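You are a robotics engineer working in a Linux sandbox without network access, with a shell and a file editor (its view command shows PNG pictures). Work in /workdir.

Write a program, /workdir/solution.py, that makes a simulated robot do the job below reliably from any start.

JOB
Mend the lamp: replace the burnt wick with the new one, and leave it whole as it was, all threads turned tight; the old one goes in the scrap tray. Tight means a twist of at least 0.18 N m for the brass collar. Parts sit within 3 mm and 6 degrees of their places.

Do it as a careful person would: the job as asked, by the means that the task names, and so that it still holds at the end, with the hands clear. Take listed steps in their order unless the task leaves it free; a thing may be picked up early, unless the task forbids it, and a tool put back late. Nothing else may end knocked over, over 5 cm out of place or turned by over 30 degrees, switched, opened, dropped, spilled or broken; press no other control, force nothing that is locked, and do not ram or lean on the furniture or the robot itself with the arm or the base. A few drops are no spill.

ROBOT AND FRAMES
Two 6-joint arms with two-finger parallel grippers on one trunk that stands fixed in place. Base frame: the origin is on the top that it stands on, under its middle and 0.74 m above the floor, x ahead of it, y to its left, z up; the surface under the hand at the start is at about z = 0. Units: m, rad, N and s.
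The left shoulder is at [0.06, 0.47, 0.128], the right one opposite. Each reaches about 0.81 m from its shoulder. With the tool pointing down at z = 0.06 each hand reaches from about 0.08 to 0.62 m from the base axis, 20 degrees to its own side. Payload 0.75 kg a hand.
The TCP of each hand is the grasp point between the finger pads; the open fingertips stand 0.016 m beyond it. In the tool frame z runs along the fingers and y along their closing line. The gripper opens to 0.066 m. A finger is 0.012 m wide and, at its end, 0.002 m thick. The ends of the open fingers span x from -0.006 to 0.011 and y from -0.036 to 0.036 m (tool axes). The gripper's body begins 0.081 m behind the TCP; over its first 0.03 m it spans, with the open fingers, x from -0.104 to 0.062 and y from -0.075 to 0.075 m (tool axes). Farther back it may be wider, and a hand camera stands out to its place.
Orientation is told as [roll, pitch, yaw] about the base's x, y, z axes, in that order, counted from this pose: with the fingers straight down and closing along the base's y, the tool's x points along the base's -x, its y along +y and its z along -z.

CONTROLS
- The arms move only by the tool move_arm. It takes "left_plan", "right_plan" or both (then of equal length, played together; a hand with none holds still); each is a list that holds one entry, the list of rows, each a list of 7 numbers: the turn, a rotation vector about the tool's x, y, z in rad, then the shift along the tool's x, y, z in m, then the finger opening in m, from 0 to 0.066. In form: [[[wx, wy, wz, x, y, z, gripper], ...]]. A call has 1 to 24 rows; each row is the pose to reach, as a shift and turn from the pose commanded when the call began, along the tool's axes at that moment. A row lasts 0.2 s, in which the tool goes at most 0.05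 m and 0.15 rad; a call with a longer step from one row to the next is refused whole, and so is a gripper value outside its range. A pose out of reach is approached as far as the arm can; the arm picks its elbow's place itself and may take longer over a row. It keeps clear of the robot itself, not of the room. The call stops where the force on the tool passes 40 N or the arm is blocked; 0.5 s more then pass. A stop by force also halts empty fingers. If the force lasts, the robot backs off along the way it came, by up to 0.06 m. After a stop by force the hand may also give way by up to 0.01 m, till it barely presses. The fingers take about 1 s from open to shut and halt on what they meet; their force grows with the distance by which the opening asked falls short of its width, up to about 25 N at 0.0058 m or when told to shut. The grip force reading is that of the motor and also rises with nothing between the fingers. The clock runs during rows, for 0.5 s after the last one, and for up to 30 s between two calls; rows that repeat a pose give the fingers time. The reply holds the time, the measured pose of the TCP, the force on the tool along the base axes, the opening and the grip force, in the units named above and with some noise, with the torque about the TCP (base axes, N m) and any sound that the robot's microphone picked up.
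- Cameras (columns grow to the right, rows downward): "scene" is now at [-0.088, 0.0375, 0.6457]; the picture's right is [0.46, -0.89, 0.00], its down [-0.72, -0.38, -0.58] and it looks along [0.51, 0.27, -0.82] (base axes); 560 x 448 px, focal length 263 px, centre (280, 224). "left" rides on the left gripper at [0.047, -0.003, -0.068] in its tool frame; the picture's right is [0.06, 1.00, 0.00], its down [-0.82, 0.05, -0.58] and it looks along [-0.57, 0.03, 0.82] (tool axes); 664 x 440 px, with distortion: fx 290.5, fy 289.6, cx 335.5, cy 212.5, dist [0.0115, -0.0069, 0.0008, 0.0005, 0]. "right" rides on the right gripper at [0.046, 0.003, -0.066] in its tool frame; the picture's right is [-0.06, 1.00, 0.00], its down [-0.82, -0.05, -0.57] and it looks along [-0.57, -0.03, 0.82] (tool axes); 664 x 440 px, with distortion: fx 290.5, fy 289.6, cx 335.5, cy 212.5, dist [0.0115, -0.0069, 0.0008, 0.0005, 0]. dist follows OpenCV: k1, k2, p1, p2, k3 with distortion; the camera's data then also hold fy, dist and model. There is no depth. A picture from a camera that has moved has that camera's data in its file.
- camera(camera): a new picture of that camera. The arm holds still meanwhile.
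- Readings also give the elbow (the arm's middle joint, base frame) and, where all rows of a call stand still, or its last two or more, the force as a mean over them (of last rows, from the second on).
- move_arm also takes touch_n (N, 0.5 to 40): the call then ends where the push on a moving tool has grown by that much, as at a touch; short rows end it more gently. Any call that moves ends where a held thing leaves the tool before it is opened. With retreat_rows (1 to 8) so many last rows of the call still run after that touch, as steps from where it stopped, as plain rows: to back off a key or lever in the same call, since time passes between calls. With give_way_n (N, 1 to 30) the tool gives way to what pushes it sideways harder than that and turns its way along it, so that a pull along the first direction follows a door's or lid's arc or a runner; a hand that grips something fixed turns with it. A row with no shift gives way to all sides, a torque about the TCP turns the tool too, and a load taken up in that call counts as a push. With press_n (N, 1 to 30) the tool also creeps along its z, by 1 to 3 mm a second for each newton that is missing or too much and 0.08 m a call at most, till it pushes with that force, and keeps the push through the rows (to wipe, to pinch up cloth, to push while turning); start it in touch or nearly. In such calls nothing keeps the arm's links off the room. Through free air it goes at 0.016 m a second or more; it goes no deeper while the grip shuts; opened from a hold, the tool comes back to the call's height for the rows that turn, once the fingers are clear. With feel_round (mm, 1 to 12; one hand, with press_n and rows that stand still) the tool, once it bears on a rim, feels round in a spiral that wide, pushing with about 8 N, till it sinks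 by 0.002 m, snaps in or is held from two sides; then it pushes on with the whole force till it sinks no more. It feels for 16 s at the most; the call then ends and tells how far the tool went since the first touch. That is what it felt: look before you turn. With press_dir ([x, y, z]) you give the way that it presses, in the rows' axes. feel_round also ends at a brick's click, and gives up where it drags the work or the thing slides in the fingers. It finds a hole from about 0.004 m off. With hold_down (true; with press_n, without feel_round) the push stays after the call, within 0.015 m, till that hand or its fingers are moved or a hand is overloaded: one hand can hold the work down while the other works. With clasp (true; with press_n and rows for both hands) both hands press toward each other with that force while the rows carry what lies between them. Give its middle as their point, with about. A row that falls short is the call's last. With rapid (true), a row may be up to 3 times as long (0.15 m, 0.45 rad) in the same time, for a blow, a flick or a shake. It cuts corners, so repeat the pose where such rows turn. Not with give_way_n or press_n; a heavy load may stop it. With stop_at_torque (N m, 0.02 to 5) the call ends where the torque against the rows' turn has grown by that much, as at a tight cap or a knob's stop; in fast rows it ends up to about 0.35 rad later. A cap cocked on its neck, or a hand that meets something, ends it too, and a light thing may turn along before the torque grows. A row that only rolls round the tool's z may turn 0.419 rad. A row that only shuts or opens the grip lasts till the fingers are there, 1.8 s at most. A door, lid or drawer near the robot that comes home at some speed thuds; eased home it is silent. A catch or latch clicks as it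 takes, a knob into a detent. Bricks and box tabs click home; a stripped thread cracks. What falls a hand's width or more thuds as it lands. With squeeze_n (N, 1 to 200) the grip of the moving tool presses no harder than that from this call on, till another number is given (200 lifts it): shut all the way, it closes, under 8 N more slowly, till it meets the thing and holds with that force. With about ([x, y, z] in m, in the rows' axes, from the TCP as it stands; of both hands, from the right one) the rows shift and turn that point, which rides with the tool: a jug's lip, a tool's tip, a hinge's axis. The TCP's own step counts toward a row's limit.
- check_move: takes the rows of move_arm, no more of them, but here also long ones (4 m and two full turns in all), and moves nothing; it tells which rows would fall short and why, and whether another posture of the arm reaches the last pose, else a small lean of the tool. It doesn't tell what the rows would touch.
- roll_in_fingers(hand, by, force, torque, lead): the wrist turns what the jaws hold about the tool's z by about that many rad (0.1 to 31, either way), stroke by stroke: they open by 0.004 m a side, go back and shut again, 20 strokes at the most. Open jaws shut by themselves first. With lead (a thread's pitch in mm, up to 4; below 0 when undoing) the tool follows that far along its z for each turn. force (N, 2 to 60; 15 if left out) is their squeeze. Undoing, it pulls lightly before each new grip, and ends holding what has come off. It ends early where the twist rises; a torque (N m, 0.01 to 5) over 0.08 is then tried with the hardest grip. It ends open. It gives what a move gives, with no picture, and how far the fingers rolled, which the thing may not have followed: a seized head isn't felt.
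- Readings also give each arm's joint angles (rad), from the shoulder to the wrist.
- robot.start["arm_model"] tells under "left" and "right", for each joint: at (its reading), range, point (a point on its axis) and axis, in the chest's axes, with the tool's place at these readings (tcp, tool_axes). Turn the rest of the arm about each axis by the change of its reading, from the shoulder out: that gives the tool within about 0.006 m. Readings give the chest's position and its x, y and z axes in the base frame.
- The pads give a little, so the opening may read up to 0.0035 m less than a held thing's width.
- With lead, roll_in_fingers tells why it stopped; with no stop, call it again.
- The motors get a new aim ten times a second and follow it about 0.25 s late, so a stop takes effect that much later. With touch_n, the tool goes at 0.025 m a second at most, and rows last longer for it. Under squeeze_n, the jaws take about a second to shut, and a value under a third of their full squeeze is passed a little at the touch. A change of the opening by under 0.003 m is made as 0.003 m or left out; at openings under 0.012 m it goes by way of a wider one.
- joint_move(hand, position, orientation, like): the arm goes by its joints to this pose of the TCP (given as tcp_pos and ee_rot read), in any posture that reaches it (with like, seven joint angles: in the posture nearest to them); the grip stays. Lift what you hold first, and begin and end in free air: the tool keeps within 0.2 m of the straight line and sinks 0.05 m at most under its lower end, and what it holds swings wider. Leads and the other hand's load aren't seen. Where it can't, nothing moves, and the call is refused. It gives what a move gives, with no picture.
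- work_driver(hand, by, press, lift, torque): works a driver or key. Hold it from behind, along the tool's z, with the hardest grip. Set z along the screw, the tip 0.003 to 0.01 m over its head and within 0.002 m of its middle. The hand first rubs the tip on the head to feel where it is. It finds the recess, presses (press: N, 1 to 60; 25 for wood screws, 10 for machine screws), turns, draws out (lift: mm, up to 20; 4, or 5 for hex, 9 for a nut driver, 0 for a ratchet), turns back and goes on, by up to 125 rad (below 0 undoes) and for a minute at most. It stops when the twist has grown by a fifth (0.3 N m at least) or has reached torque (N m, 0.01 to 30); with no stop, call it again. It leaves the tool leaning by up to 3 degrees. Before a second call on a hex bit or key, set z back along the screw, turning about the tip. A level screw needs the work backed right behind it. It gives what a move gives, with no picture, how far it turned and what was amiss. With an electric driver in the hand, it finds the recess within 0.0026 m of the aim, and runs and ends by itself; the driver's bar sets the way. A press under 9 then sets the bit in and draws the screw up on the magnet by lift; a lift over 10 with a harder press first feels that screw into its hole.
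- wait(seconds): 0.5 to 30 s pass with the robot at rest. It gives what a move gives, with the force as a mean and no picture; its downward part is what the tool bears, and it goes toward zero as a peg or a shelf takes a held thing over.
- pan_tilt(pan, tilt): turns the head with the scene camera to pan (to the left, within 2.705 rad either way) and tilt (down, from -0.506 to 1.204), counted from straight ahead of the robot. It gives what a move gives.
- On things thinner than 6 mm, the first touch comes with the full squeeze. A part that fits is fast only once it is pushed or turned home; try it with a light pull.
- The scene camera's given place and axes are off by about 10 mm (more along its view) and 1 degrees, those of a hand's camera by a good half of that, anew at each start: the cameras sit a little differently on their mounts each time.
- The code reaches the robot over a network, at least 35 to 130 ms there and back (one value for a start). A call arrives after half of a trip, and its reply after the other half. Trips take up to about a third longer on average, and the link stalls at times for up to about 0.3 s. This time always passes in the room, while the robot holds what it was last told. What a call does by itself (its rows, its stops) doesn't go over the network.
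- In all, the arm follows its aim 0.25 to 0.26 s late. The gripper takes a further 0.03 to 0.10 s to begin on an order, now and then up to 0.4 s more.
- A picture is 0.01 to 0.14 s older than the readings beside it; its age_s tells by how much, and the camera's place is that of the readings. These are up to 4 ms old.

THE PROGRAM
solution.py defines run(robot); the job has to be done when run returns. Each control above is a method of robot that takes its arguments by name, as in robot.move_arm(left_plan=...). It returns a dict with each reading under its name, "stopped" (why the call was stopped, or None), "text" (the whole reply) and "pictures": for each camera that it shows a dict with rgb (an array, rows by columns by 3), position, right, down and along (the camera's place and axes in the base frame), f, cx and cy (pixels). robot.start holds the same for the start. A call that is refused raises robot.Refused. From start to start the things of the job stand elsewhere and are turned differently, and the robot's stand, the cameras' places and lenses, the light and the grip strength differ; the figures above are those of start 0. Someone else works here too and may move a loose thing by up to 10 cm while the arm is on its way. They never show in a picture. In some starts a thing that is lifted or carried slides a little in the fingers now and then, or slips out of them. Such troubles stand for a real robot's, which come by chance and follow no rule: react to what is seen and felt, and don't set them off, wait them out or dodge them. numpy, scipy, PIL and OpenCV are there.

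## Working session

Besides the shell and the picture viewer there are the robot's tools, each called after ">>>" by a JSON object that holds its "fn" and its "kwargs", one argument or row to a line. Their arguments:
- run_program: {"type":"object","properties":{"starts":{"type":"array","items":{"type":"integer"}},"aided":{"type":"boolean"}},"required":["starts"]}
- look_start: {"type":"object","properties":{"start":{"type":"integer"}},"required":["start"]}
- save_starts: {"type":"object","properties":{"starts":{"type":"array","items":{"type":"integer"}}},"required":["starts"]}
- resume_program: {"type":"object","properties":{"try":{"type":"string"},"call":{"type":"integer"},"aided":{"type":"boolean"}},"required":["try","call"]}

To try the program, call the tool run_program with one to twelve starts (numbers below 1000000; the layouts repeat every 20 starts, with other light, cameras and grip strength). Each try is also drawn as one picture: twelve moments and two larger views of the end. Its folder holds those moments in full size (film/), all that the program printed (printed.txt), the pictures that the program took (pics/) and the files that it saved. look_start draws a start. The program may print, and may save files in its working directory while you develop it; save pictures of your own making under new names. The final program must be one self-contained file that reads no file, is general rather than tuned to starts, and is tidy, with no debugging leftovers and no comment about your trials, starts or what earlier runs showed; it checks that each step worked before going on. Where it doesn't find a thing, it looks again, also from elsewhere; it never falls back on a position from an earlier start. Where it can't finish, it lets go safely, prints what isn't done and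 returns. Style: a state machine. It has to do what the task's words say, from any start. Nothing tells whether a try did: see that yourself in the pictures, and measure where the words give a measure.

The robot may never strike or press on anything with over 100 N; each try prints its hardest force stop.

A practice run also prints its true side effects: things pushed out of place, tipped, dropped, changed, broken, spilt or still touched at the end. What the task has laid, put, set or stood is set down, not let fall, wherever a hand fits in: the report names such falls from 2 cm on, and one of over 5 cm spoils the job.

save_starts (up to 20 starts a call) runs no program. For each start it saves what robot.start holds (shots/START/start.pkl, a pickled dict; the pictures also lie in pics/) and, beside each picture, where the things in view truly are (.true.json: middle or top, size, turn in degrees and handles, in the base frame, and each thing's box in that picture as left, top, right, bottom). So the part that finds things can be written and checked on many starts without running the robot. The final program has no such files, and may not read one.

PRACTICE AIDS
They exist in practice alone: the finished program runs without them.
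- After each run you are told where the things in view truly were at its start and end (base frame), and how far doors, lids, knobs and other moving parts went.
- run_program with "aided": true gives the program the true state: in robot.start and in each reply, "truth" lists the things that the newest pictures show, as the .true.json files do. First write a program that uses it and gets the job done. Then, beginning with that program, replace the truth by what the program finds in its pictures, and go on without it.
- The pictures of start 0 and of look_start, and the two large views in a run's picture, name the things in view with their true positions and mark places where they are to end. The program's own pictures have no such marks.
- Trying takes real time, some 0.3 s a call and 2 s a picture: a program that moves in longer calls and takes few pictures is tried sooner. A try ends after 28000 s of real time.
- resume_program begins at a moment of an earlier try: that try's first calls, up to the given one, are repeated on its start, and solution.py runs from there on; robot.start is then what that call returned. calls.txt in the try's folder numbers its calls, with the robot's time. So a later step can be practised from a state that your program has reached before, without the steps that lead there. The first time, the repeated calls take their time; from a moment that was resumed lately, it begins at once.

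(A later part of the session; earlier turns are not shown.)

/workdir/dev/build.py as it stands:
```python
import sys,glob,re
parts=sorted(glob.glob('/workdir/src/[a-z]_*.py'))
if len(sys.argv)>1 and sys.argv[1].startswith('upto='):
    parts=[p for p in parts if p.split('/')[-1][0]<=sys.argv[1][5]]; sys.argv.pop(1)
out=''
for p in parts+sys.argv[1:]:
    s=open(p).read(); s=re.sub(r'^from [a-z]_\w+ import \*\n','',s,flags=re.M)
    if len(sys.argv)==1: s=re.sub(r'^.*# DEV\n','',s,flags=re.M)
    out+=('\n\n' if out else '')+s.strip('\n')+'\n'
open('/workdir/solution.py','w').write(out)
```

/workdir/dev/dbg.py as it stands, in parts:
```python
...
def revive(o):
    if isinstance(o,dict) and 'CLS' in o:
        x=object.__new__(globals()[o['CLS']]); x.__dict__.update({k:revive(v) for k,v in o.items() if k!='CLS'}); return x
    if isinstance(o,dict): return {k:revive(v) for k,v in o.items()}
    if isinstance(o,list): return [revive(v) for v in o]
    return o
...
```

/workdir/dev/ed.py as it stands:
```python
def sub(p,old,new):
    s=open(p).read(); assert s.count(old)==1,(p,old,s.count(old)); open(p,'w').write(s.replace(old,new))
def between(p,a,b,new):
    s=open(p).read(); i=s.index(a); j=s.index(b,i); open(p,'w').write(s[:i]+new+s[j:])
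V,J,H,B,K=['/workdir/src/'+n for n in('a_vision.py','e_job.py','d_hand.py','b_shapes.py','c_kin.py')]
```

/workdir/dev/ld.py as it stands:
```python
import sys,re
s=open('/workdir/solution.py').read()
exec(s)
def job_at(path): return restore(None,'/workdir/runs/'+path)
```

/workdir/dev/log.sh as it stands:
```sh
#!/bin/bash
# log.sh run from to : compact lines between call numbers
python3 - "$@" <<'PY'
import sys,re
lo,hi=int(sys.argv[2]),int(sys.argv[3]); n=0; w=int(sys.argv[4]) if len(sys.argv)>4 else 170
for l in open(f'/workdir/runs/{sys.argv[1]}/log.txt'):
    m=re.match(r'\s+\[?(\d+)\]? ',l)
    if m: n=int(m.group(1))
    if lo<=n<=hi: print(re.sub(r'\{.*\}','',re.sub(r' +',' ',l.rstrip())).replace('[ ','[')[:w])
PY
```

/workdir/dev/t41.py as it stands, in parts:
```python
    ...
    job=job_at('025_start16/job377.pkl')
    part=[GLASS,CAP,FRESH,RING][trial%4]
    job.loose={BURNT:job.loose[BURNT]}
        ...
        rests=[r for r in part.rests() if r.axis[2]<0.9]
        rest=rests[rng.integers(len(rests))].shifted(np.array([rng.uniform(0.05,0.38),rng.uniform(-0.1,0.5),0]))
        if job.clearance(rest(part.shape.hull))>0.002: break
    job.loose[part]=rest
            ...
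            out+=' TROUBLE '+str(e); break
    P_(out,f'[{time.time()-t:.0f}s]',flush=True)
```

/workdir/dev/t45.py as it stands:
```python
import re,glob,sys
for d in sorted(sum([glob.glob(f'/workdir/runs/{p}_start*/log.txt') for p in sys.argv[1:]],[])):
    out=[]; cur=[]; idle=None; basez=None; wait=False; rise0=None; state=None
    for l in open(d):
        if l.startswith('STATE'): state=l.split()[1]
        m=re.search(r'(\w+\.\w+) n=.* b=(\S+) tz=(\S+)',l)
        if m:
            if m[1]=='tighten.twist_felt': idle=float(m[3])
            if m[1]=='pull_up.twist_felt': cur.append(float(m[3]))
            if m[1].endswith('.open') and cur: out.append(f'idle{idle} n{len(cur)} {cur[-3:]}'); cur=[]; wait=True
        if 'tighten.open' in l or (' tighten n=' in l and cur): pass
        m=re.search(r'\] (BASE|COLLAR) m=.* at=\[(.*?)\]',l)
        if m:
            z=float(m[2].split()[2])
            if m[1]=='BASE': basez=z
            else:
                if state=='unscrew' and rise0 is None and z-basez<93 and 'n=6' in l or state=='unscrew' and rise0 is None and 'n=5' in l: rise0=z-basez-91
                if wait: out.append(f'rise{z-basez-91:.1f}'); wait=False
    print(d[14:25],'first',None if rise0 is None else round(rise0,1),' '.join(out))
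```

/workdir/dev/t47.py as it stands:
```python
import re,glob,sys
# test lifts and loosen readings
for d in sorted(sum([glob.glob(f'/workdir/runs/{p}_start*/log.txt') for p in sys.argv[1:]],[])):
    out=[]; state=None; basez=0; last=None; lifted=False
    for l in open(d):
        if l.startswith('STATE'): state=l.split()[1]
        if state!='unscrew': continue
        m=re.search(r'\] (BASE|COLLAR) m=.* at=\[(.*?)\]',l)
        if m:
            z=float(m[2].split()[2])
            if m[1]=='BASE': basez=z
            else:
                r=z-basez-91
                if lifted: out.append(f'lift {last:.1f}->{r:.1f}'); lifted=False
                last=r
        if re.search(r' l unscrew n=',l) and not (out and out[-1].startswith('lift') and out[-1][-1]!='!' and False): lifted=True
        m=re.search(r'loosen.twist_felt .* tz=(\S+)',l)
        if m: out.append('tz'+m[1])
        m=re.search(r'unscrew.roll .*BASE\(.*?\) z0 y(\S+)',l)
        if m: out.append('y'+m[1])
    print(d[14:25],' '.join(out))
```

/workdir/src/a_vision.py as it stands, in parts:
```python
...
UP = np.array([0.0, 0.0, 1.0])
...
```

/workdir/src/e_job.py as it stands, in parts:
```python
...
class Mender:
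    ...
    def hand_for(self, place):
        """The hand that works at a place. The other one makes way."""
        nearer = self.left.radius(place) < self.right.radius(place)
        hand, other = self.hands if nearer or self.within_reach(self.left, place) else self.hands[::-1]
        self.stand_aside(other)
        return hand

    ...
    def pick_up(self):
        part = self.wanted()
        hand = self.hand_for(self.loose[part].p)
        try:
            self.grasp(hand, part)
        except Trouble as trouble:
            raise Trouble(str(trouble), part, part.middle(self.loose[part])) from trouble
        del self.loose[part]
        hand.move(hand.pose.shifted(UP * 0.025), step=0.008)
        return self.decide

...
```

>>> {"fn": "resume_program", "kwargs": {
  "try": "031_start46",
  "call": 241,
  "aided": true
}}

```text
start 46: the program crashed; ended at 518 s after 144 calls; force stops 0; side effects: none; picture: runs/032_start46/film.png
truly, at the start (base frame, m): new wick middle [0.108, -0.109, 0.034], turned 54.0 degrees; flame cone middle [0.295, 0.05, 0.124], turned -90.0 degrees; glass chimney middle [0.295, 0.05, 0.174], turned -90.0 degrees; brass collar middle [0.295, 0.05, 0.105], turned -90.0 degrees; burnt wick middle [0.295, 0.05, 0.106], turned -90.0 degrees; lamp scrap top [0.255, 0.36, 0.004], turned -90.0 degrees; leaflet middle [0.492, 0.179, 0.133], turned -87.0 degrees; oil lamp base middle [0.295, 0.05, 0.05], turned -90.0 degrees; scrap tray middle [0.255, 0.36, 0.011], turned -90.0 degrees; wick holder middle [0.235, -0.25, 0.017], turned -90.0 degrees
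truly, at the end (base frame, m): new wick middle [0.291, 0.058, 0.106], turned 66.0 degrees; flame cone middle [0.121, 0.131, 0.018], turned -109.0 degrees; glass chimney middle [0.301, 0.19, 0.068], turned -77.0 degrees; brass collar middle [0.291, 0.058, 0.105], turned 115.0 degrees; burnt wick middle [0.253, 0.36, 0.038], turned -58.0 degrees; lamp scrap top [0.255, 0.36, 0.004], turned -90.0 degrees; oil lamp base middle [0.291, 0.058, 0.05], turned -93.0 degrees; leaflet middle [0.492, 0.179, 0.133], turned -87.0 degrees; scrap tray middle [0.255, 0.36, 0.011], turned -90.0 degrees; wick holder middle [0.235, -0.25, 0.017], turned -90.0 degrees
TROUBLE 262 the brass collar slipped out of the fingers
Traceback (most recent call last):
  File "solution.py", line 1771, in run
    state=state()
  File "solution.py", line 1611, in put_back
    drift = (self.lamp_in(self.home or self.view) - self.lamp) * FLAT
             ~~~~~~~~~~~~^^^^^^^^^^^^^^^^^^^^^^^^
  File "solution.py", line 1159, in lamp_in
    return standing(hand.chain.forward(angles + hand.offsets)[0] @ hand.mount.inv @ seen, 0.08).p
                    ~~~~~~~~~~~~~~~~~~~~~~~~~~~~~~~~~~~~~~~~~~~~~~~~~~~~~~~~~~~~~~^~~~~~
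  File "solution.py", line 44, in __matmul__
    return Pose(self.R @ other.R, self.R @ other.p + self.p)
                         ^^^^^^^
AttributeError: 'dict' object has no attribute 'R'
```

```bash
cd /workdir && sed -i 's/    if isinstance(o,list): return \[revive(v) for v in o\]/    if isinstance(o,(list,tuple)): return type(o)(revive(v) for v in o)/' dev/dbg.py && dev/sum.sh 032 && dev/log.sh 032_start46 241 300 200 | grep -v "m=0.[0-4]"
```

```text
== 032_start46
pick_up241 park261 [TROUBLE 262 the brass collar slipped out of the fingers] retreat262 seek262 pick_up269 park281 pick_up299 fit309 tighten334 put_back383
   slide 284 set_down.travel COL 26 -> 45 tilt 28
   slide 285 set_down.travel COL 45 -> 27 tilt 0
 242 l reach_for.travel n=8 p=[139.7 217.9 168.1] ax=[0.0 0.1] s=-0.01 gap=65.6 b=-1.9 tz=-0.02 | NEW(291, 58) z72 y70 t0 | CONE(121, 131) z0 y-109 t0 | CHIM(301, 190) z0 y-77 t0 | COL(143, 220) z0 y-
 243 l reach_for.travel n=5 p=[139.1 218.6 82.1] ax=[-0.2 0.2] s=-0.01 gap=65.6 b=-1.0 tz=0.01 | COL(175, 205) z0 y-149 t0
 TRUE COL(219, 186) z0 y-149 t0
 [244] COLLAR m=0.63 s=0.66 n=295 at=[186.4 197.0 -0.1] d=[-0.5 0.9 0.6] tilt=[0.1 -0.2]
 245 l reach_for.travel n=2 p=[137.8 218.7 101.6] ax=[0.0 -0.1] s=0.00 gap=65.6 b=-8.5 tz=-0.01 | COL(232, 180) z0 y-150 t0
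 246 l reach_for.travel n=21 p=[188.3 196.4 101.8] ax=[-0.1 -0.1] s=-2.01 gap=65.6 b=-1.7 tz=0.00
 247 l reach_for.travel n=3 p=[187.3 195.6 59.0] ax=[0.1 -0.4] s=-2.00 gap=65.6 b=0.2 tz=0.03
 [248] COLLAR m=0.72 s=0.72 n=324 at=[227.2 178.6 0.1] d=[-0.0 -0.0 -0.0] tilt=[-0.1 0.0]
 249 l reach_for.travel n=3 p=[187.6 195.2 101.5] ax=[0.0 -0.1] s=-2.00 gap=65.6 b=-8.3 tz=0.01
 250 l reach_for.travel n=19 p=[206.4 168.0 67.1] ax=[23.8 13.2] s=-0.99 gap=65.6 b=-1.3 tz=-0.05
 251 l reach_for.travel n=1 p=[206.1 167.7 60.4] ax=[24.2 13.5] s=-0.98 gap=65.6 b=-0.3 tz=0.12
 [252] COLLAR m=0.81 s=0.81 n=479 at=[227.3 178.5 -0.1] d=[0.0 -0.0 -0.2] tilt=[0.2 -0.5]
 253 l reach_for.settle n=1 p=[210.8 169.7 52.7] ax=[24.1 13.6] s=-0.98 gap=65.6 b=-0.6 tz=0.14
 [254] COLLAR m=0.84 s=0.84 n=498 at=[228.2 178.0 0.0] d=[0.8 -0.1 0.1] tilt=[-0.1 -0.4]
 255 l grasp.reach_for n=5 p=[224.7 175.1 27.2] ax=[24.1 13.1] s=-0.97 gap=65.6 b=-0.6 tz=0.13
 [256] COLLAR m=0.80 s=0.81 n=639 at=[227.8 177.7 -0.0] d=[-0.4 -0.0 -0.0] tilt=[-0.2 -0.7]
 257 l reach_for.settle n=1 p=[222.8 175.2 26.0] ax=[24.0 13.4] s=-0.97 gap=65.6 b=-1.6 tz=-0.12
 [258] COLLAR m=0.80 s=0.80 n=650 at=[227.4 177.8 0.4] d=[-0.3 0.3 0.4] tilt=[-0.1 -0.5]
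 259 l shut.relax n=1 p=[223.1 174.1 26.7] ax=[24.0 13.5] s=-0.97 gap=65.6 b=-2.2 tz=-0.08
 260 l grasp.shut n=1 p=[223.1 174.0 26.8] ax=[24.0 13.4] s=-0.97 gap=56.0 b=-3.3 tz=-0.06  | COL(233, 178) z0 y-150 t0
 261 l pick_up n=4 p=[224.0 172.6 51.0] ax=[24.1 13.5] s=-1.01 gap=56.0 b=-9.1 tz=-0.12 | COL(234, 177) z24 y-150 t0
STATE park call 261
 262 l set_down.travel n=7 p=[223.5 169.5 157.5] ax=[23.8 13.4] s=-1.19 gap=0.0 b=-3.4 tz=0.01 stopped in row 7 (left hand): the held thing left the tool; | COL(241, 227) z0 y-153 t0
TROUBLE 262 the brass collar slipped out of the fingers
STATE retreat call 262
STATE seek call 262
 263 l recognise.travel n=24 p=[217.3 184.8 274.4] ax=[0.3 -0.8] s=-0.02 gap=66.0 b=-7.3 tz=-0.01
 264 l recognise.travel n=4 p=[217.2 185.0 275.7] ax=[0.3 -0.8] s=-0.02 gap=66.0 b=-6.7 tz=-0.03
 265 l recognise.travel n=1 p=[216.4 183.7 268.4] ax=[0.3 0.1] s=-0.02 gap=66.0 b=-2.1 tz=-0.02
 [266] COLLAR_ m=0.71 s=0.71 n=187 at=[237.4 227.6 -2.0] d=[-0.0 -0.0 0.0] tilt=[-0.4 -0.2]
 [266] COLLAR_ m=0.68 s=0.68 n=103 at=[236.0 226.6 37.5] d=[-0.4 -0.2 1.2] tilt=[2.4 3.1]
 267 l recognise.travel n=5 p=[228.6 238.9 166.3] ax=[0.2 0.1] s=-0.02 gap=66.0 b=-1.0 tz=-0.04
 268 l recognise.travel n=3 p=[227.9 240.9 119.3] ax=[0.1 -0.1] s=-0.02 gap=66.0 b=-1.2 tz=-0.01
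 [269] COLLAR_ m=0.72 s=0.72 n=371 at=[237.1 226.1 0.1] d=[-0.0 0.0 0.0] tilt=[0.7 -0.4]
 [269] COLLAR_ m=0.53 s=0.56 n=221 at=[235.9 227.9 38.2] d=[-1.3 0.8 7.2] tilt=[3.1 -4.9]
STATE pick_up call 269
 270 l reach_for.travel n=3 p=[228.3 240.9 166.3] ax=[-0.1 0.1] s=-0.03 gap=66.0 b=-7.6 tz=-0.01
 271 l reach_for.travel n=24 p=[208.8 234.8 166.5] ax=[-0.2 0.4] s=-1.94 gap=66.0 b=-1.3 tz=-0.01
 272 l reach_for.travel n=12 p=[203.8 230.9 77.8] ax=[26.6 -5.6] s=-1.58 gap=66.0 b=-1.7 tz=0.09
 273 l reach_for.travel n=1 p=[206.5 233.2 76.6] ax=[27.3 -4.6] s=-1.58 gap=66.0 b=-1.4 tz=-0.01
 TRUE OLD(253, 360) z4 y-58 t0
 [274] COLLAR m=0.83 s=0.84 n=440 at=[236.0 225.6 -0.0] d=[-1.4 -0.4 -0.1] tilt=[-0.5 0.2]
 275 l reach_for.settle n=2 p=[216.1 229.2 52.2] ax=[27.0 -5.2] s=-1.52 gap=66.0 b=0.2 tz=0.10
 [276] COLLAR m=0.81 s=0.81 n=499 at=[235.8 225.4 -0.3] d=[-0.1 -0.3 -0.3] tilt=[-0.3 -0.2]
 277 l grasp.reach_for n=5 p=[230.5 227.1 26.0] ax=[27.0 -5.4] s=-1.43 gap=66.0 b=-1.8 tz=0.14
 [278] COLLAR m=0.83 s=0.83 n=643 at=[235.4 225.0 -0.2] d=[-0.3 -0.1 0.0] tilt=[-0.4 -0.1]
 279 l shut.relax n=1 p=[231.5 226.9 26.2] ax=[27.2 -5.5] s=-1.42 gap=66.0 b=-6.4 tz=0.07
 280 l grasp.shut n=1 p=[232.1 226.2 26.5] ax=[27.3 -5.6] s=-1.42 gap=55.2 b=-5.6 tz=0.02  | COL(242, 227) z0 y-152 t0
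 281 l pick_up n=4 p=[232.6 225.2 51.6] ax=[27.2 -5.4] s=-1.56 gap=55.2 b=-11.2 tz=-0.15 | COL(242, 226) z25 y-152 t0
STATE park call 281
 282 l set_down.travel n=7 p=[232.7 225.2 178.3] ax=[27.0 -5.2] s=-1.93 gap=55.2 b=-8.6 tz=-0.10 | COL(242, 225) z152 y-152 t0
 [283] kept s=0.75 at=[237.1 224.0 152.4] d=[1.2 -0.5 0.8] tilt=[-0.1 -0.2]
 [283] COLLAR_ m=0.75 s=0.76 n=729 at=[237.2 224.0 152.4] d=[1.3 -0.5 0.8] tilt=[-0.4 -0.3]
 284 l set_down.travel n=24 p=[73.8 235.8 211.1] ax=[0.2 0.3] s=-0.78 gap=55.2 b=-2.9 tz=0.01 | COL(77, 236) z166 y-88 t28
 285 l set_down.travel n=17 p=[-1.2 236.8 72.8] ax=[7.3 26.6] s=-0.01 gap=55.2 b=-2.1 tz=0.05 | COL(5, 244) z46 y-66 t0
 286 l set_down.travel n=1 p=[0.8 237.2 67.3] ax=[7.1 27.2] s=-0.02 gap=55.2 b=-0.8 tz=-0.02 | COL(7, 245) z41 y-66 t1
 TRUE COL(7, 245) z40 y-66 t1
 [287] kept s=0.75 at=[2.3 241.9 41.4] d=[0.6 1.3 0.8] tilt=[0.2 -1.0]
 [287] COLLAR_ m=0.74 s=0.76 n=732 at=[2.2 242.0 41.4] d=[0.6 1.4 0.8] tilt=[0.3 -1.4]
 288 l park.set_down n=3 p=[0.0 236.7 43.3] ax=[7.4 26.5] s=-0.01 gap=55.2 b=-0.8 tz=0.02 | COL(6, 244) z17 y-66 t1
 289 l set_down.lower n=1 p=[-1.7 236.6 39.5] ax=[7.2 26.2] s=-0.01 gap=55.2 b=-0.5 tz=-0.01 | COL(5, 244) z13 y-65 t0
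 290 l set_down.lower n=1 p=[-1.2 234.4 37.1] ax=[7.3 26.0] s=-0.01 gap=55.2 b=-0.2 tz=0.05 | COL(5, 242) z11 y-66 t0
 291 l set_down.lower n=1 p=[-1.6 235.0 32.9] ax=[7.2 26.3] s=-0.01 gap=55.2 b=-1.2 tz=-0.05 | COL(5, 243) z6 y-66 t0
 292 l set_down.lower n=1 p=[-1.1 235.8 29.8] ax=[7.2 26.4] s=-0.01 gap=55.2 b=-0.6 tz=-0.02 | COL(5, 243) z3 y-66 t0
 293 l set_down.lower n=1 p=[-1.3 235.7 27.6] ax=[7.2 26.3] s=-0.01 gap=55.2 b=-1.4 tz=0.03 | COL(5, 243) z1 y-66 t0
 294 l set_down.lower n=1 p=[-0.9 236.2 26.4] ax=[7.2 26.5] s=-0.01 gap=55.2 b=3.8 tz=0.01 | COL(5, 244) z0 y-66 t0
 295 l set_down.lower n=1 p=[-0.9 236.2 26.1] ax=[7.3 26.4] s=-0.01 gap=55.2 b=9.6 tz=0.00
 296 l let_go.relax n=1 p=[-0.9 236.3 26.1] ax=[7.3 26.4] s=-0.01 gap=55.2 b=1.1 tz=-0.03
 297 l let_go.open n=1 p=[-1.1 236.3 26.1] ax=[7.3 26.4] s=-0.02 gap=66.0 b=-3.1 tz=-0.05
 298 l set_down.let_go n=4 p=[-0.7 235.8 61.7] ax=[7.3 26.6] s=-0.02 gap=66.0 b=-7.6 tz=0.00
 [299] COLLAR m=0.81 s=0.81 n=479 at=[0.7 240.9 0.9] d=[-0.0 0.4 0.7] tilt=[0.7 -0.6]
STATE pick_up call 299
 300 l reach_for.travel n=1 p=[-0.3 236.8 63.9] ax=[7.4 26.5] s=-0.02 gap=66.0 b=-7.6 tz=0.01
```

```bash
cd /workdir && python3 dev/build.py dev/dbg.py && echo "RESUME='031_start40/job198.pkl'" >> solution.py
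```

```text
(no output)
```

>>> {"fn": "resume_program", "kwargs": {
  "try": "031_start40",
  "call": 198,
  "aided": true
}}

```text
start 40: the program ran to its end; ended at 595 s after 269 calls; force stops 0; side effects: none; picture: runs/033_start40/film.png
truly, at the start (base frame, m): new wick middle [0.294, 0.007, 0.034], turned -172.0 degrees; flame cone middle [0.295, 0.15, 0.124], turned -90.0 degrees; glass chimney middle [0.295, 0.15, 0.174], turned -90.0 degrees; brass collar middle [0.295, 0.15, 0.105], turned -90.0 degrees; burnt wick middle [0.295, 0.15, 0.106], turned -90.0 degrees; lamp scrap top [0.255, 0.46, 0.004], turned -90.0 degrees; scrap tray middle [0.255, 0.46, 0.011], turned -90.0 degrees; leaflet middle [0.513, 0.164, 0.133], turned -97.0 degrees; oil lamp base middle [0.295, 0.15, 0.05], turned -90.0 degrees; wick holder middle [0.235, -0.15, 0.017], turned -90.0 degrees
truly, at the end (base frame, m): flame cone middle [0.295, 0.149, 0.124], turned -91.0 degrees; glass chimney middle [0.295, 0.149, 0.174], turned -95.0 degrees; brass collar middle [0.296, 0.149, 0.105], turned 13.0 degrees; burnt wick middle [0.258, 0.457, 0.038], turned -43.0 degrees; lamp scrap top [0.255, 0.46, 0.004], turned -90.0 degrees; scrap tray middle [0.255, 0.46, 0.011], turned -90.0 degrees; oil lamp base middle [0.296, 0.149, 0.05], turned -88.0 degrees; leaflet middle [0.513, 0.164, 0.133], turned -97.0 degrees; wick holder middle [0.235, -0.15, 0.017], turned -90.0 degrees
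The lamp is whole again with its new wick, and the burnt one is in the scrap tray.
```

```bash
cd /workdir && dev/sum.sh 033 && dev/log.sh 033_start40 198 275 180 | grep -E "STATE|shut|let_go.open|park.set_down|TROUBLE"
```

```text
== 033_start40
park198 pick_up216 park226 pick_up245 fit260 pick_up290 fit300 tighten325 put_back380 pick_up394 fit405 pick_up428 fit440 finish464
   slide 199 set_down.travel NEW 52 -> 32 tilt 99
   slide 225 grasp.shut NEW 52 -> 32 tilt 105
   slide 229 set_down.travel NEW 32 -> 45 tilt 71
   slide 230 set_down.travel NEW 45 -> 55 tilt 1
 206 l park.set_down n=4 p=[-18.0 199.8 32.9] ax=[-14.8 -9.2] s=-1.22 gap=13.3 b=-1.7 tz=-0.04 | NEW(4, 210) z1 y-75 t104
 214 l let_go.open n=1 p=[-16.4 199.4 18.2] ax=[-14.6 -9.3] s=-1.27 gap=40.2 b=-3.0 tz=0.02 | NEW(3, 210) z-16 y-80 t106
STATE pick_up call 216
 224 l shut.relax n=1 p=[-19.3 197.8 15.9] ax=[27.0 17.7] s=-0.38 gap=40.0 b=-4.1 tz=0.07
 225 l grasp.shut n=1 p=[-19.3 197.8 16.0] ax=[27.0 17.7] s=-0.38 gap=13.6 b=-2.4 tz=-0.05  | NEW(4, 209) z-16 y-76 t105
STATE park call 226
 233 l park.set_down n=3 p=[25.4 185.9 73.8] ax=[35.1 -42.0] s=2.76 gap=13.4 b=-1.9 tz=0.03 | NEW(34, 179) z18 y94 t2
 243 l let_go.open n=1 p=[23.2 183.5 54.4] ax=[35.1 -42.5] s=2.87 gap=39.5 b=-2.2 tz=0.06 | NEW(33, 176) z0 y93 t0
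STATE pick_up call 245
 258 l shut.relax n=1 p=[27.5 167.2 52.9] ax=[-0.1 0.2] s=-0.02 gap=39.5 b=-2.6 tz=-0.01
 259 l grasp.shut n=1 p=[27.0 167.1 53.0] ax=[0.1 0.2] s=-0.01 gap=13.4 b=-2.9 tz=0.00  | NEW(33, 176) z0 y94 t0
STATE fit call 260
```

```bash
cd /workdir/dev && python3 t45.py 031 | tail -30; python3 t47.py 031 | tail -8
```

```text
031_start39 first -0.1 idleNone n4 [0.21, 0.28, 0.38] rise0.0
031_start40 first 0.0 
031_start41 first 0.1 idleNone n3 [0.15, 0.26, 0.34] rise-0.1
031_start42 first 0.0 idleNone n5 [0.18, 0.26, 0.41] rise-0.3
031_start43 first 0.5 idleNone n5 [0.12, 0.28, 0.35] rise0.3
031_start44 first 0.1 idleNone n4 [0.07, 0.2, 0.35] rise0.1
031_start45 first 0.2 idleNone n4 [0.12, 0.24, 0.35] rise0.2
031_start46 first -0.1 idleNone n5 [0.12, 0.27, 0.37] rise-0.1
031_start47 first 0.0 idleNone n4 [0.22, 0.28, 0.35] rise-0.1
031_start48 first 0.2 idleNone n3 [0.13, 0.21, 0.36] rise0.1
031_start49 first 0.2 idleNone n4 [0.21, 0.25, 0.37] rise0.1
031_start50 first 0.0 idleNone n5 [0.26, 0.26, 0.41] rise-0.3
031_start43 tz-0.04 tz-0.02 y-90 lift 5.8->8.8
031_start44 tz-0.09 tz-0.04 y-89 y-88 lift 6.5->9.5
031_start45 tz-0.08 tz-0.06 y-89 lift 5.9->7.8
031_start46 tz-0.06 y-90 tz-0.01 y-89 y-88 lift 5.4->5.6 lift 5.6->4.9 y-89 lift 6.7->11.1
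031_start47 tz-0.05 tz-0.03 y-90 lift 6.4->10.7
031_start48 tz-0.06 tz-0.05 y-89 y-89 lift 5.5->5.4 lift 5.4->5.1 y-89 lift 7.0->12.3
031_start49 tz-0.05 y-90 tz-0.02 y-90 y-89 lift 6.5->10.2
031_start50 tz-0.12 tz0.03 y-89 lift 6.6->9.6
```

```bash
cd /workdir && python3 dev/build.py dev/dbg.py && cd dev && grep -h "TEXT" ../runs/031*/log.txt | grep -v "stops so far" | sed 's/TEXT [0-9]*//' | sort | uniq -c; sed -e 's/rng.uniform(0.05,0.38),rng.uniform(-0.1,0.5)/rng.uniform(0.05,0.43),rng.uniform(-0.2,0.5)/' -e "s/part=\[GLASS,CAP,FRESH,RING\]\[trial%4\]/part=[GLASS,CAP,FRESH,RING,FRESH][trial%5]/" -e 's/job.clearance(rest(part.shape.hull))>0.002/job.clearance(rest(part.shape.hull),None,0.46)>0.002/' -e 's/^    P_(out,f/    if not erect(job.loose.get(part,rest)) or cycle>2 or min(map(int,re.findall(r" r(-?\\d+)",out)))<3: P_(out,f/' t41.py > t51.py && (timeout 500 python3 t51.py 1 70 > /tmp/a.txt & timeout 500 python3 t51.py 2 70 > /tmp/b.txt; wait; cat /tmp/a.txt /tmp/b.txt | cut -c1-330)
```

```text
new wick     at [345. 229.] yaw  -58 tilt  74: | l s-0.3 l-0.4 r1 sl97 -> [  0. 210.] s-0.8 t74 r40 | l s-0.7 l0.6 r45 sl40 -> [270. 270.] s-0.4 t0 r26 [2s]
new wick     at [123. 362.] yaw    0 tilt 106: | l s0.9 l0.6 r-1 sl72 -> [ 30. 180.] s0.8 t0 r53 [1s]
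glass chimne at [416. -95.] yaw  -65 tilt  97: | r s-1.9 l-0.4 r1 sl120 -> [150. -60.] s-1.2 t97 r27 | r s-1.1 l0.6 r43 sl63 -> [150. -60.] s-0.4 t0 r48 [0s]
flame cone   at [ 274. -183.] yaw -133 tilt 122: | r s-0.1 l-0.4 r82 sl99 -> [150. -60.] s-0.4 t90 r45 | l s-0.8 l0.2 r37 sl79 -> [150.  60.] s0.0 t90 r31 | l s-0.0 l0.6 r31 sl56 -> [120. 180.] s-0.4 t10 r25 [3s]
new wick     at [386. 262.] yaw  -58 tilt  74: | l s-0.4 l-0.2 r-32 sl85 -> [150.  90.] s0.0 t74 r25 | l s-0.0 l0.6 r31 sl40 -> [180. 210.] s0.4 t0 r27 [2s]
new wick     at [ 78. -20.] yaw -115 tilt  74: | l s-0.5 l0.2 r-26 sl63 -> [ 30. 180.] s0.8 t0 r51 [1s]
new wick     at [369. 309.] yaw   86 tilt  74: | l s1.9 l0.2 r-25 sl63 -> [ 30. 180.] s0.8 t0 r51 [1s]
glass chimne at [ 92. -58.] yaw -157 tilt  97: | l s-1.1 l0.2 r-15 sl86 -> [330. 270.] s0.4 t0 r26 [1s]
flame cone   at [169. 204.] yaw  -95 tilt  90: | l s-0.5 l0.6 r0 sl56 -> [  0. 180.] s0.4 t10 r25 [1s]
new wick     at [236. -51.] yaw   43 tilt 106: | r s2.7 l-0.4 r11 sl83 -> [150. -60.] s0.4 t74 r32 | l s0.0 l0.0 r40 sl74 -> [150.  90.] s0.0 t74 r25 | l s0.0 l0.6 r31 sl40 -> [180. 210.] s-0.4 t0 r27 [2s]
new wick     at [338.  52.] yaw   14 tilt 106: | l s-1.9 l0.0 r-2 sl106 -> [  0. 240.] s-0.8 t74 r73 | l s2.3 l0.6 r25 sl40 -> [270. 270.] s-0.4 t0 r26 [2s]
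flame cone   at [351. 224.] yaw   95 tilt  90: | l s2.4 l0.6 r-24 sl56 -> [  0. 180.] s0.4 t10 r25 [1s]
new wick     at [109. 157.] yaw   14 tilt  74: | l s-1.5 l-0.4 r-11 sl51 -> [  0. 210.] s-0.8 t0 r45 [1s]
flame cone   at [413. 358.] yaw    0 tilt 180: | l s2.8 l0.4 r3 sl157 -> [  0. 240.] s-0.8 t122 r24 | l s-0.8 l0.6 r70 sl88 -> [150.  60.] s0.0 t90 r31 | l s-0.0 l0.6 r31 sl56 -> [  0. 180.] s0.4 t10 r25 [4s]
new wick     at [213. 280.] yaw  -43 tilt  74: | l s0.1 l0.2 r-20 sl63 -> [ 30. 180.] s0.8 t0 r51 [1s]
brass collar at [382.  93.] yaw -169 tilt  94: | l s-2.1 l0.0 r1 sl94 -> [150.  90.] s0.0 t71 r25 | l s-0.0 l0.6 r33 sl37 -> [  0. 180.] s0.4 t0 r43 [2s]
new wick     at [416. 252.] yaw  -72 tilt 106: | l s-0.7 l-0.4 r-12 sl129 -> [ 30. 240.] s-0.8 t74 r21 | l s-0.7 l0.6 r39 sl40 -> [ 30. 180.] s-0.4 t0 r32 [2s]
new wick     at [417. 121.] yaw -158 tilt 106: | l s-2.0 l0.0 r-1 sl106 -> [  0. 210.] s-0.8 t74 r25 | l s-0.7 l0.6 r45 sl40 -> [ 30. 180.] s-0.4 t0 r32 [2s]
brass collar at [356. -13.] yaw   42 tilt  71: | r s-0.3 l-0.4 r2 sl94 -> [150. -60.] s-0.4 t71 r34 | r s-0.4 l0.6 r40 sl37 -> [150. -60.] s-0.4 t0 r29 [0s]
new wick     at [356. 382.] yaw -115 tilt 106: | l s-1.7 l0.6 r-25 sl72 -> [150.  90.] s0.4 t0 r58 [1s]
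brass collar at [364. 369.] yaw   64 tilt  94: | l s1.4 l-0.2 r-11 sl105 -> [150.  60.] s0.4 t71 r27 | l s0.4 l0.6 r40 sl37 -> [  0. 180.] s0.4 t0 r43 [2s]
glass chimne at [367.  50.] yaw   37 tilt  97: | l s-1.6 l0.2 r0 sl108 -> [  0. 150.] s0.4 t97 r34 | l s-2.7 l0.6 r40 sl63 -> [330. 270.] s0.4 t0 r27 [1s]
new wick     at [296.  -5.] yaw  144 tilt 106: | r s1.4 l0.6 r-5 sl72 -> [150. -60.] s-0.4 t0 r34 [0s]
glass chimne at [ 69. 277.] yaw  138 tilt  97: | l s-2.1 l0.6 r-7 sl63 -> [330. 270.] s-0.4 t0 r39 [0s]
brass collar at [354. 250.] yaw   21 tilt  94: | l s-2.1 l0.0 r-20 sl94 -> [  0. 240.] s0.8 t71 r32 | l s-2.3 l0.6 r26 sl37 -> [  0. 180.] s0.4 t0 r43 [2s]
glass chimne at [327. -68.] yaw  -74 tilt  97: TROUBLE the glass chimney lies out of reach [1s]
brass collar at [389. 343.] yaw  127 tilt  94: | l s2.6 l0.4 r0 sl71 -> [  0. 180.] s0.4 t25 r27 [1s]
glass chimne at [389. 230.] yaw   74 tilt  97: | l s1.8 l-0.2 r-8 sl108 -> [  0. 300.] s0.0 t97 r61 | l s0.0 l0.6 r29 sl63 -> [330. 270.] s-0.4 t0 r39 [1s]
new wick     at [391. 385.] yaw   14 tilt  74: | l s-2.7 l0.0 r-11 sl74 -> [ 30. 180.] s0.4 t74 r37 | l s-2.7 l0.4 r39 sl51 -> [ 30. 180.] s0.8 t0 r51 [2s]
new wick     at [ 367. -130.] yaw   58 tilt  74: | r s0.2 l-0.4 r-12 sl97 -> [150. -60.] s-0.8 t74 r25 | r s-0.8 l0.4 r26 sl51 -> [150. -60.] s-0.4 t0 r35 [1s]
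flame cone   at [ 352. -163.] yaw  -38 tilt 122: | r s-1.5 l-0.4 r10 sl145 -> [150. -60.] s0.0 t122 r51 | r s0.0 l0.4 r37 sl99 -> [150. -60.] s0.0 t90 r47 | r s0.0 l0.4 r35 sl67 -> [150. -60.] s-0.4 t20 r29 [1s]
flame cone   at [389. -31.] yaw   57 tilt 122: | r s0.1 l-0.4 r-6 sl145 -> [150. -60.] s0.0 t122 r51 | r s-0.0 l0.4 r37 sl99 -> [150. -60.] s0.0 t90 r47 | r s-0.0 l0.4 r35 sl67 -> [150. -60.] s-0.4 t20 r29 [1s]
new wick     at [420. -13.] yaw  -29 tilt 106: TROUBLE the new wick lies out of reach [1s]
flame cone   at [316.  -2.] yaw  152 tilt 122: | r s1.6 l0.6 r-6 sl88 -> [150. -60.] s0.0 t90 r45 | r s0.0 l0.4 r35 sl67 -> [150. -60.] s-0.4 t20 r29 [1s]
brass collar at [354. 230.] yaw  -21 tilt  71: | l s0.3 l-0.2 r-21 sl82 -> [ 30. 150.] s0.4 t25 r35 [1s]
glass chimne at [110. -20.] yaw -129 tilt  97: | l s-0.7 l0.2 r-7 sl86 -> [330. 270.] s0.4 t0 r26 [0s]
flame cone   at [167. 376.] yaw   95 tilt 122: | l s-0.7 l0.4 r7 sl145 -> [  0. 240.] s0.8 t122 r26 | l s-2.3 l0.6 r27 sl88 -> [150.  60.] s0.0 t90 r31 | l s-0.0 l0.6 r31 sl56 -> [  0. 180.] s0.4 t10 r25 [5s]
flame cone   at [390.  12.] yaw -133 tilt  90: | l s-1.4 l0.2 r-8 sl79 -> [150.  60.] s0.0 t90 r31 | l s-0.0 l0.6 r31 sl56 -> [  0. 180.] s0.4 t10 r25 [3s]
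flame cone   at [399. 138.] yaw  -95 tilt  90: | l s-0.9 l0.2 r-5 sl79 -> [150.  60.] s0.0 t90 r31 | l s-0.0 l0.6 r31 sl56 -> [120. 180.] s-0.4 t10 r25 [2s]
brass collar at [360.  40.] yaw  -21 tilt  94: | l s-2.6 l0.2 r-8 sl105 -> [120. 120.] s0.4 t71 r34 | l s-2.7 l0.6 r55 sl37 -> [120. 180.] s-0.4 t0 r43 [2s]
new wick     at [373. 338.] yaw   86 tilt  74: | l s1.9 l0.2 r-25 sl63 -> [ 30. 180.] s0.8 t0 r51 [1s]
brass collar at [246.  63.] yaw  -21 tilt  71: | l s0.8 l0.6 r-18 sl37 -> [120. 180.] s-0.4 t0 r43 [0s]
new wick     at [123. 380.] yaw  144 tilt  74: | l s0.4 l0.6 r1 sl108 -> [  0. 240.] s-0.8 t74 r74 | l s2.3 l0.6 r25 sl40 -> [270. 270.] s-0.4 t0 r26 [2s]
```

```bash
cd /workdir/dev && cat > /tmp/e.py <<'EOF'
from ed import *
sub(J,"hand = self.hand_for(self.loose[part].p)","hand = self.hand_for(self.loose[part](UP * part.flank))")
EOF
PYTHONPATH=. python3 /tmp/e.py && cd .. && python3 dev/build.py dev/dbg.py && echo built
```

```text
built
```

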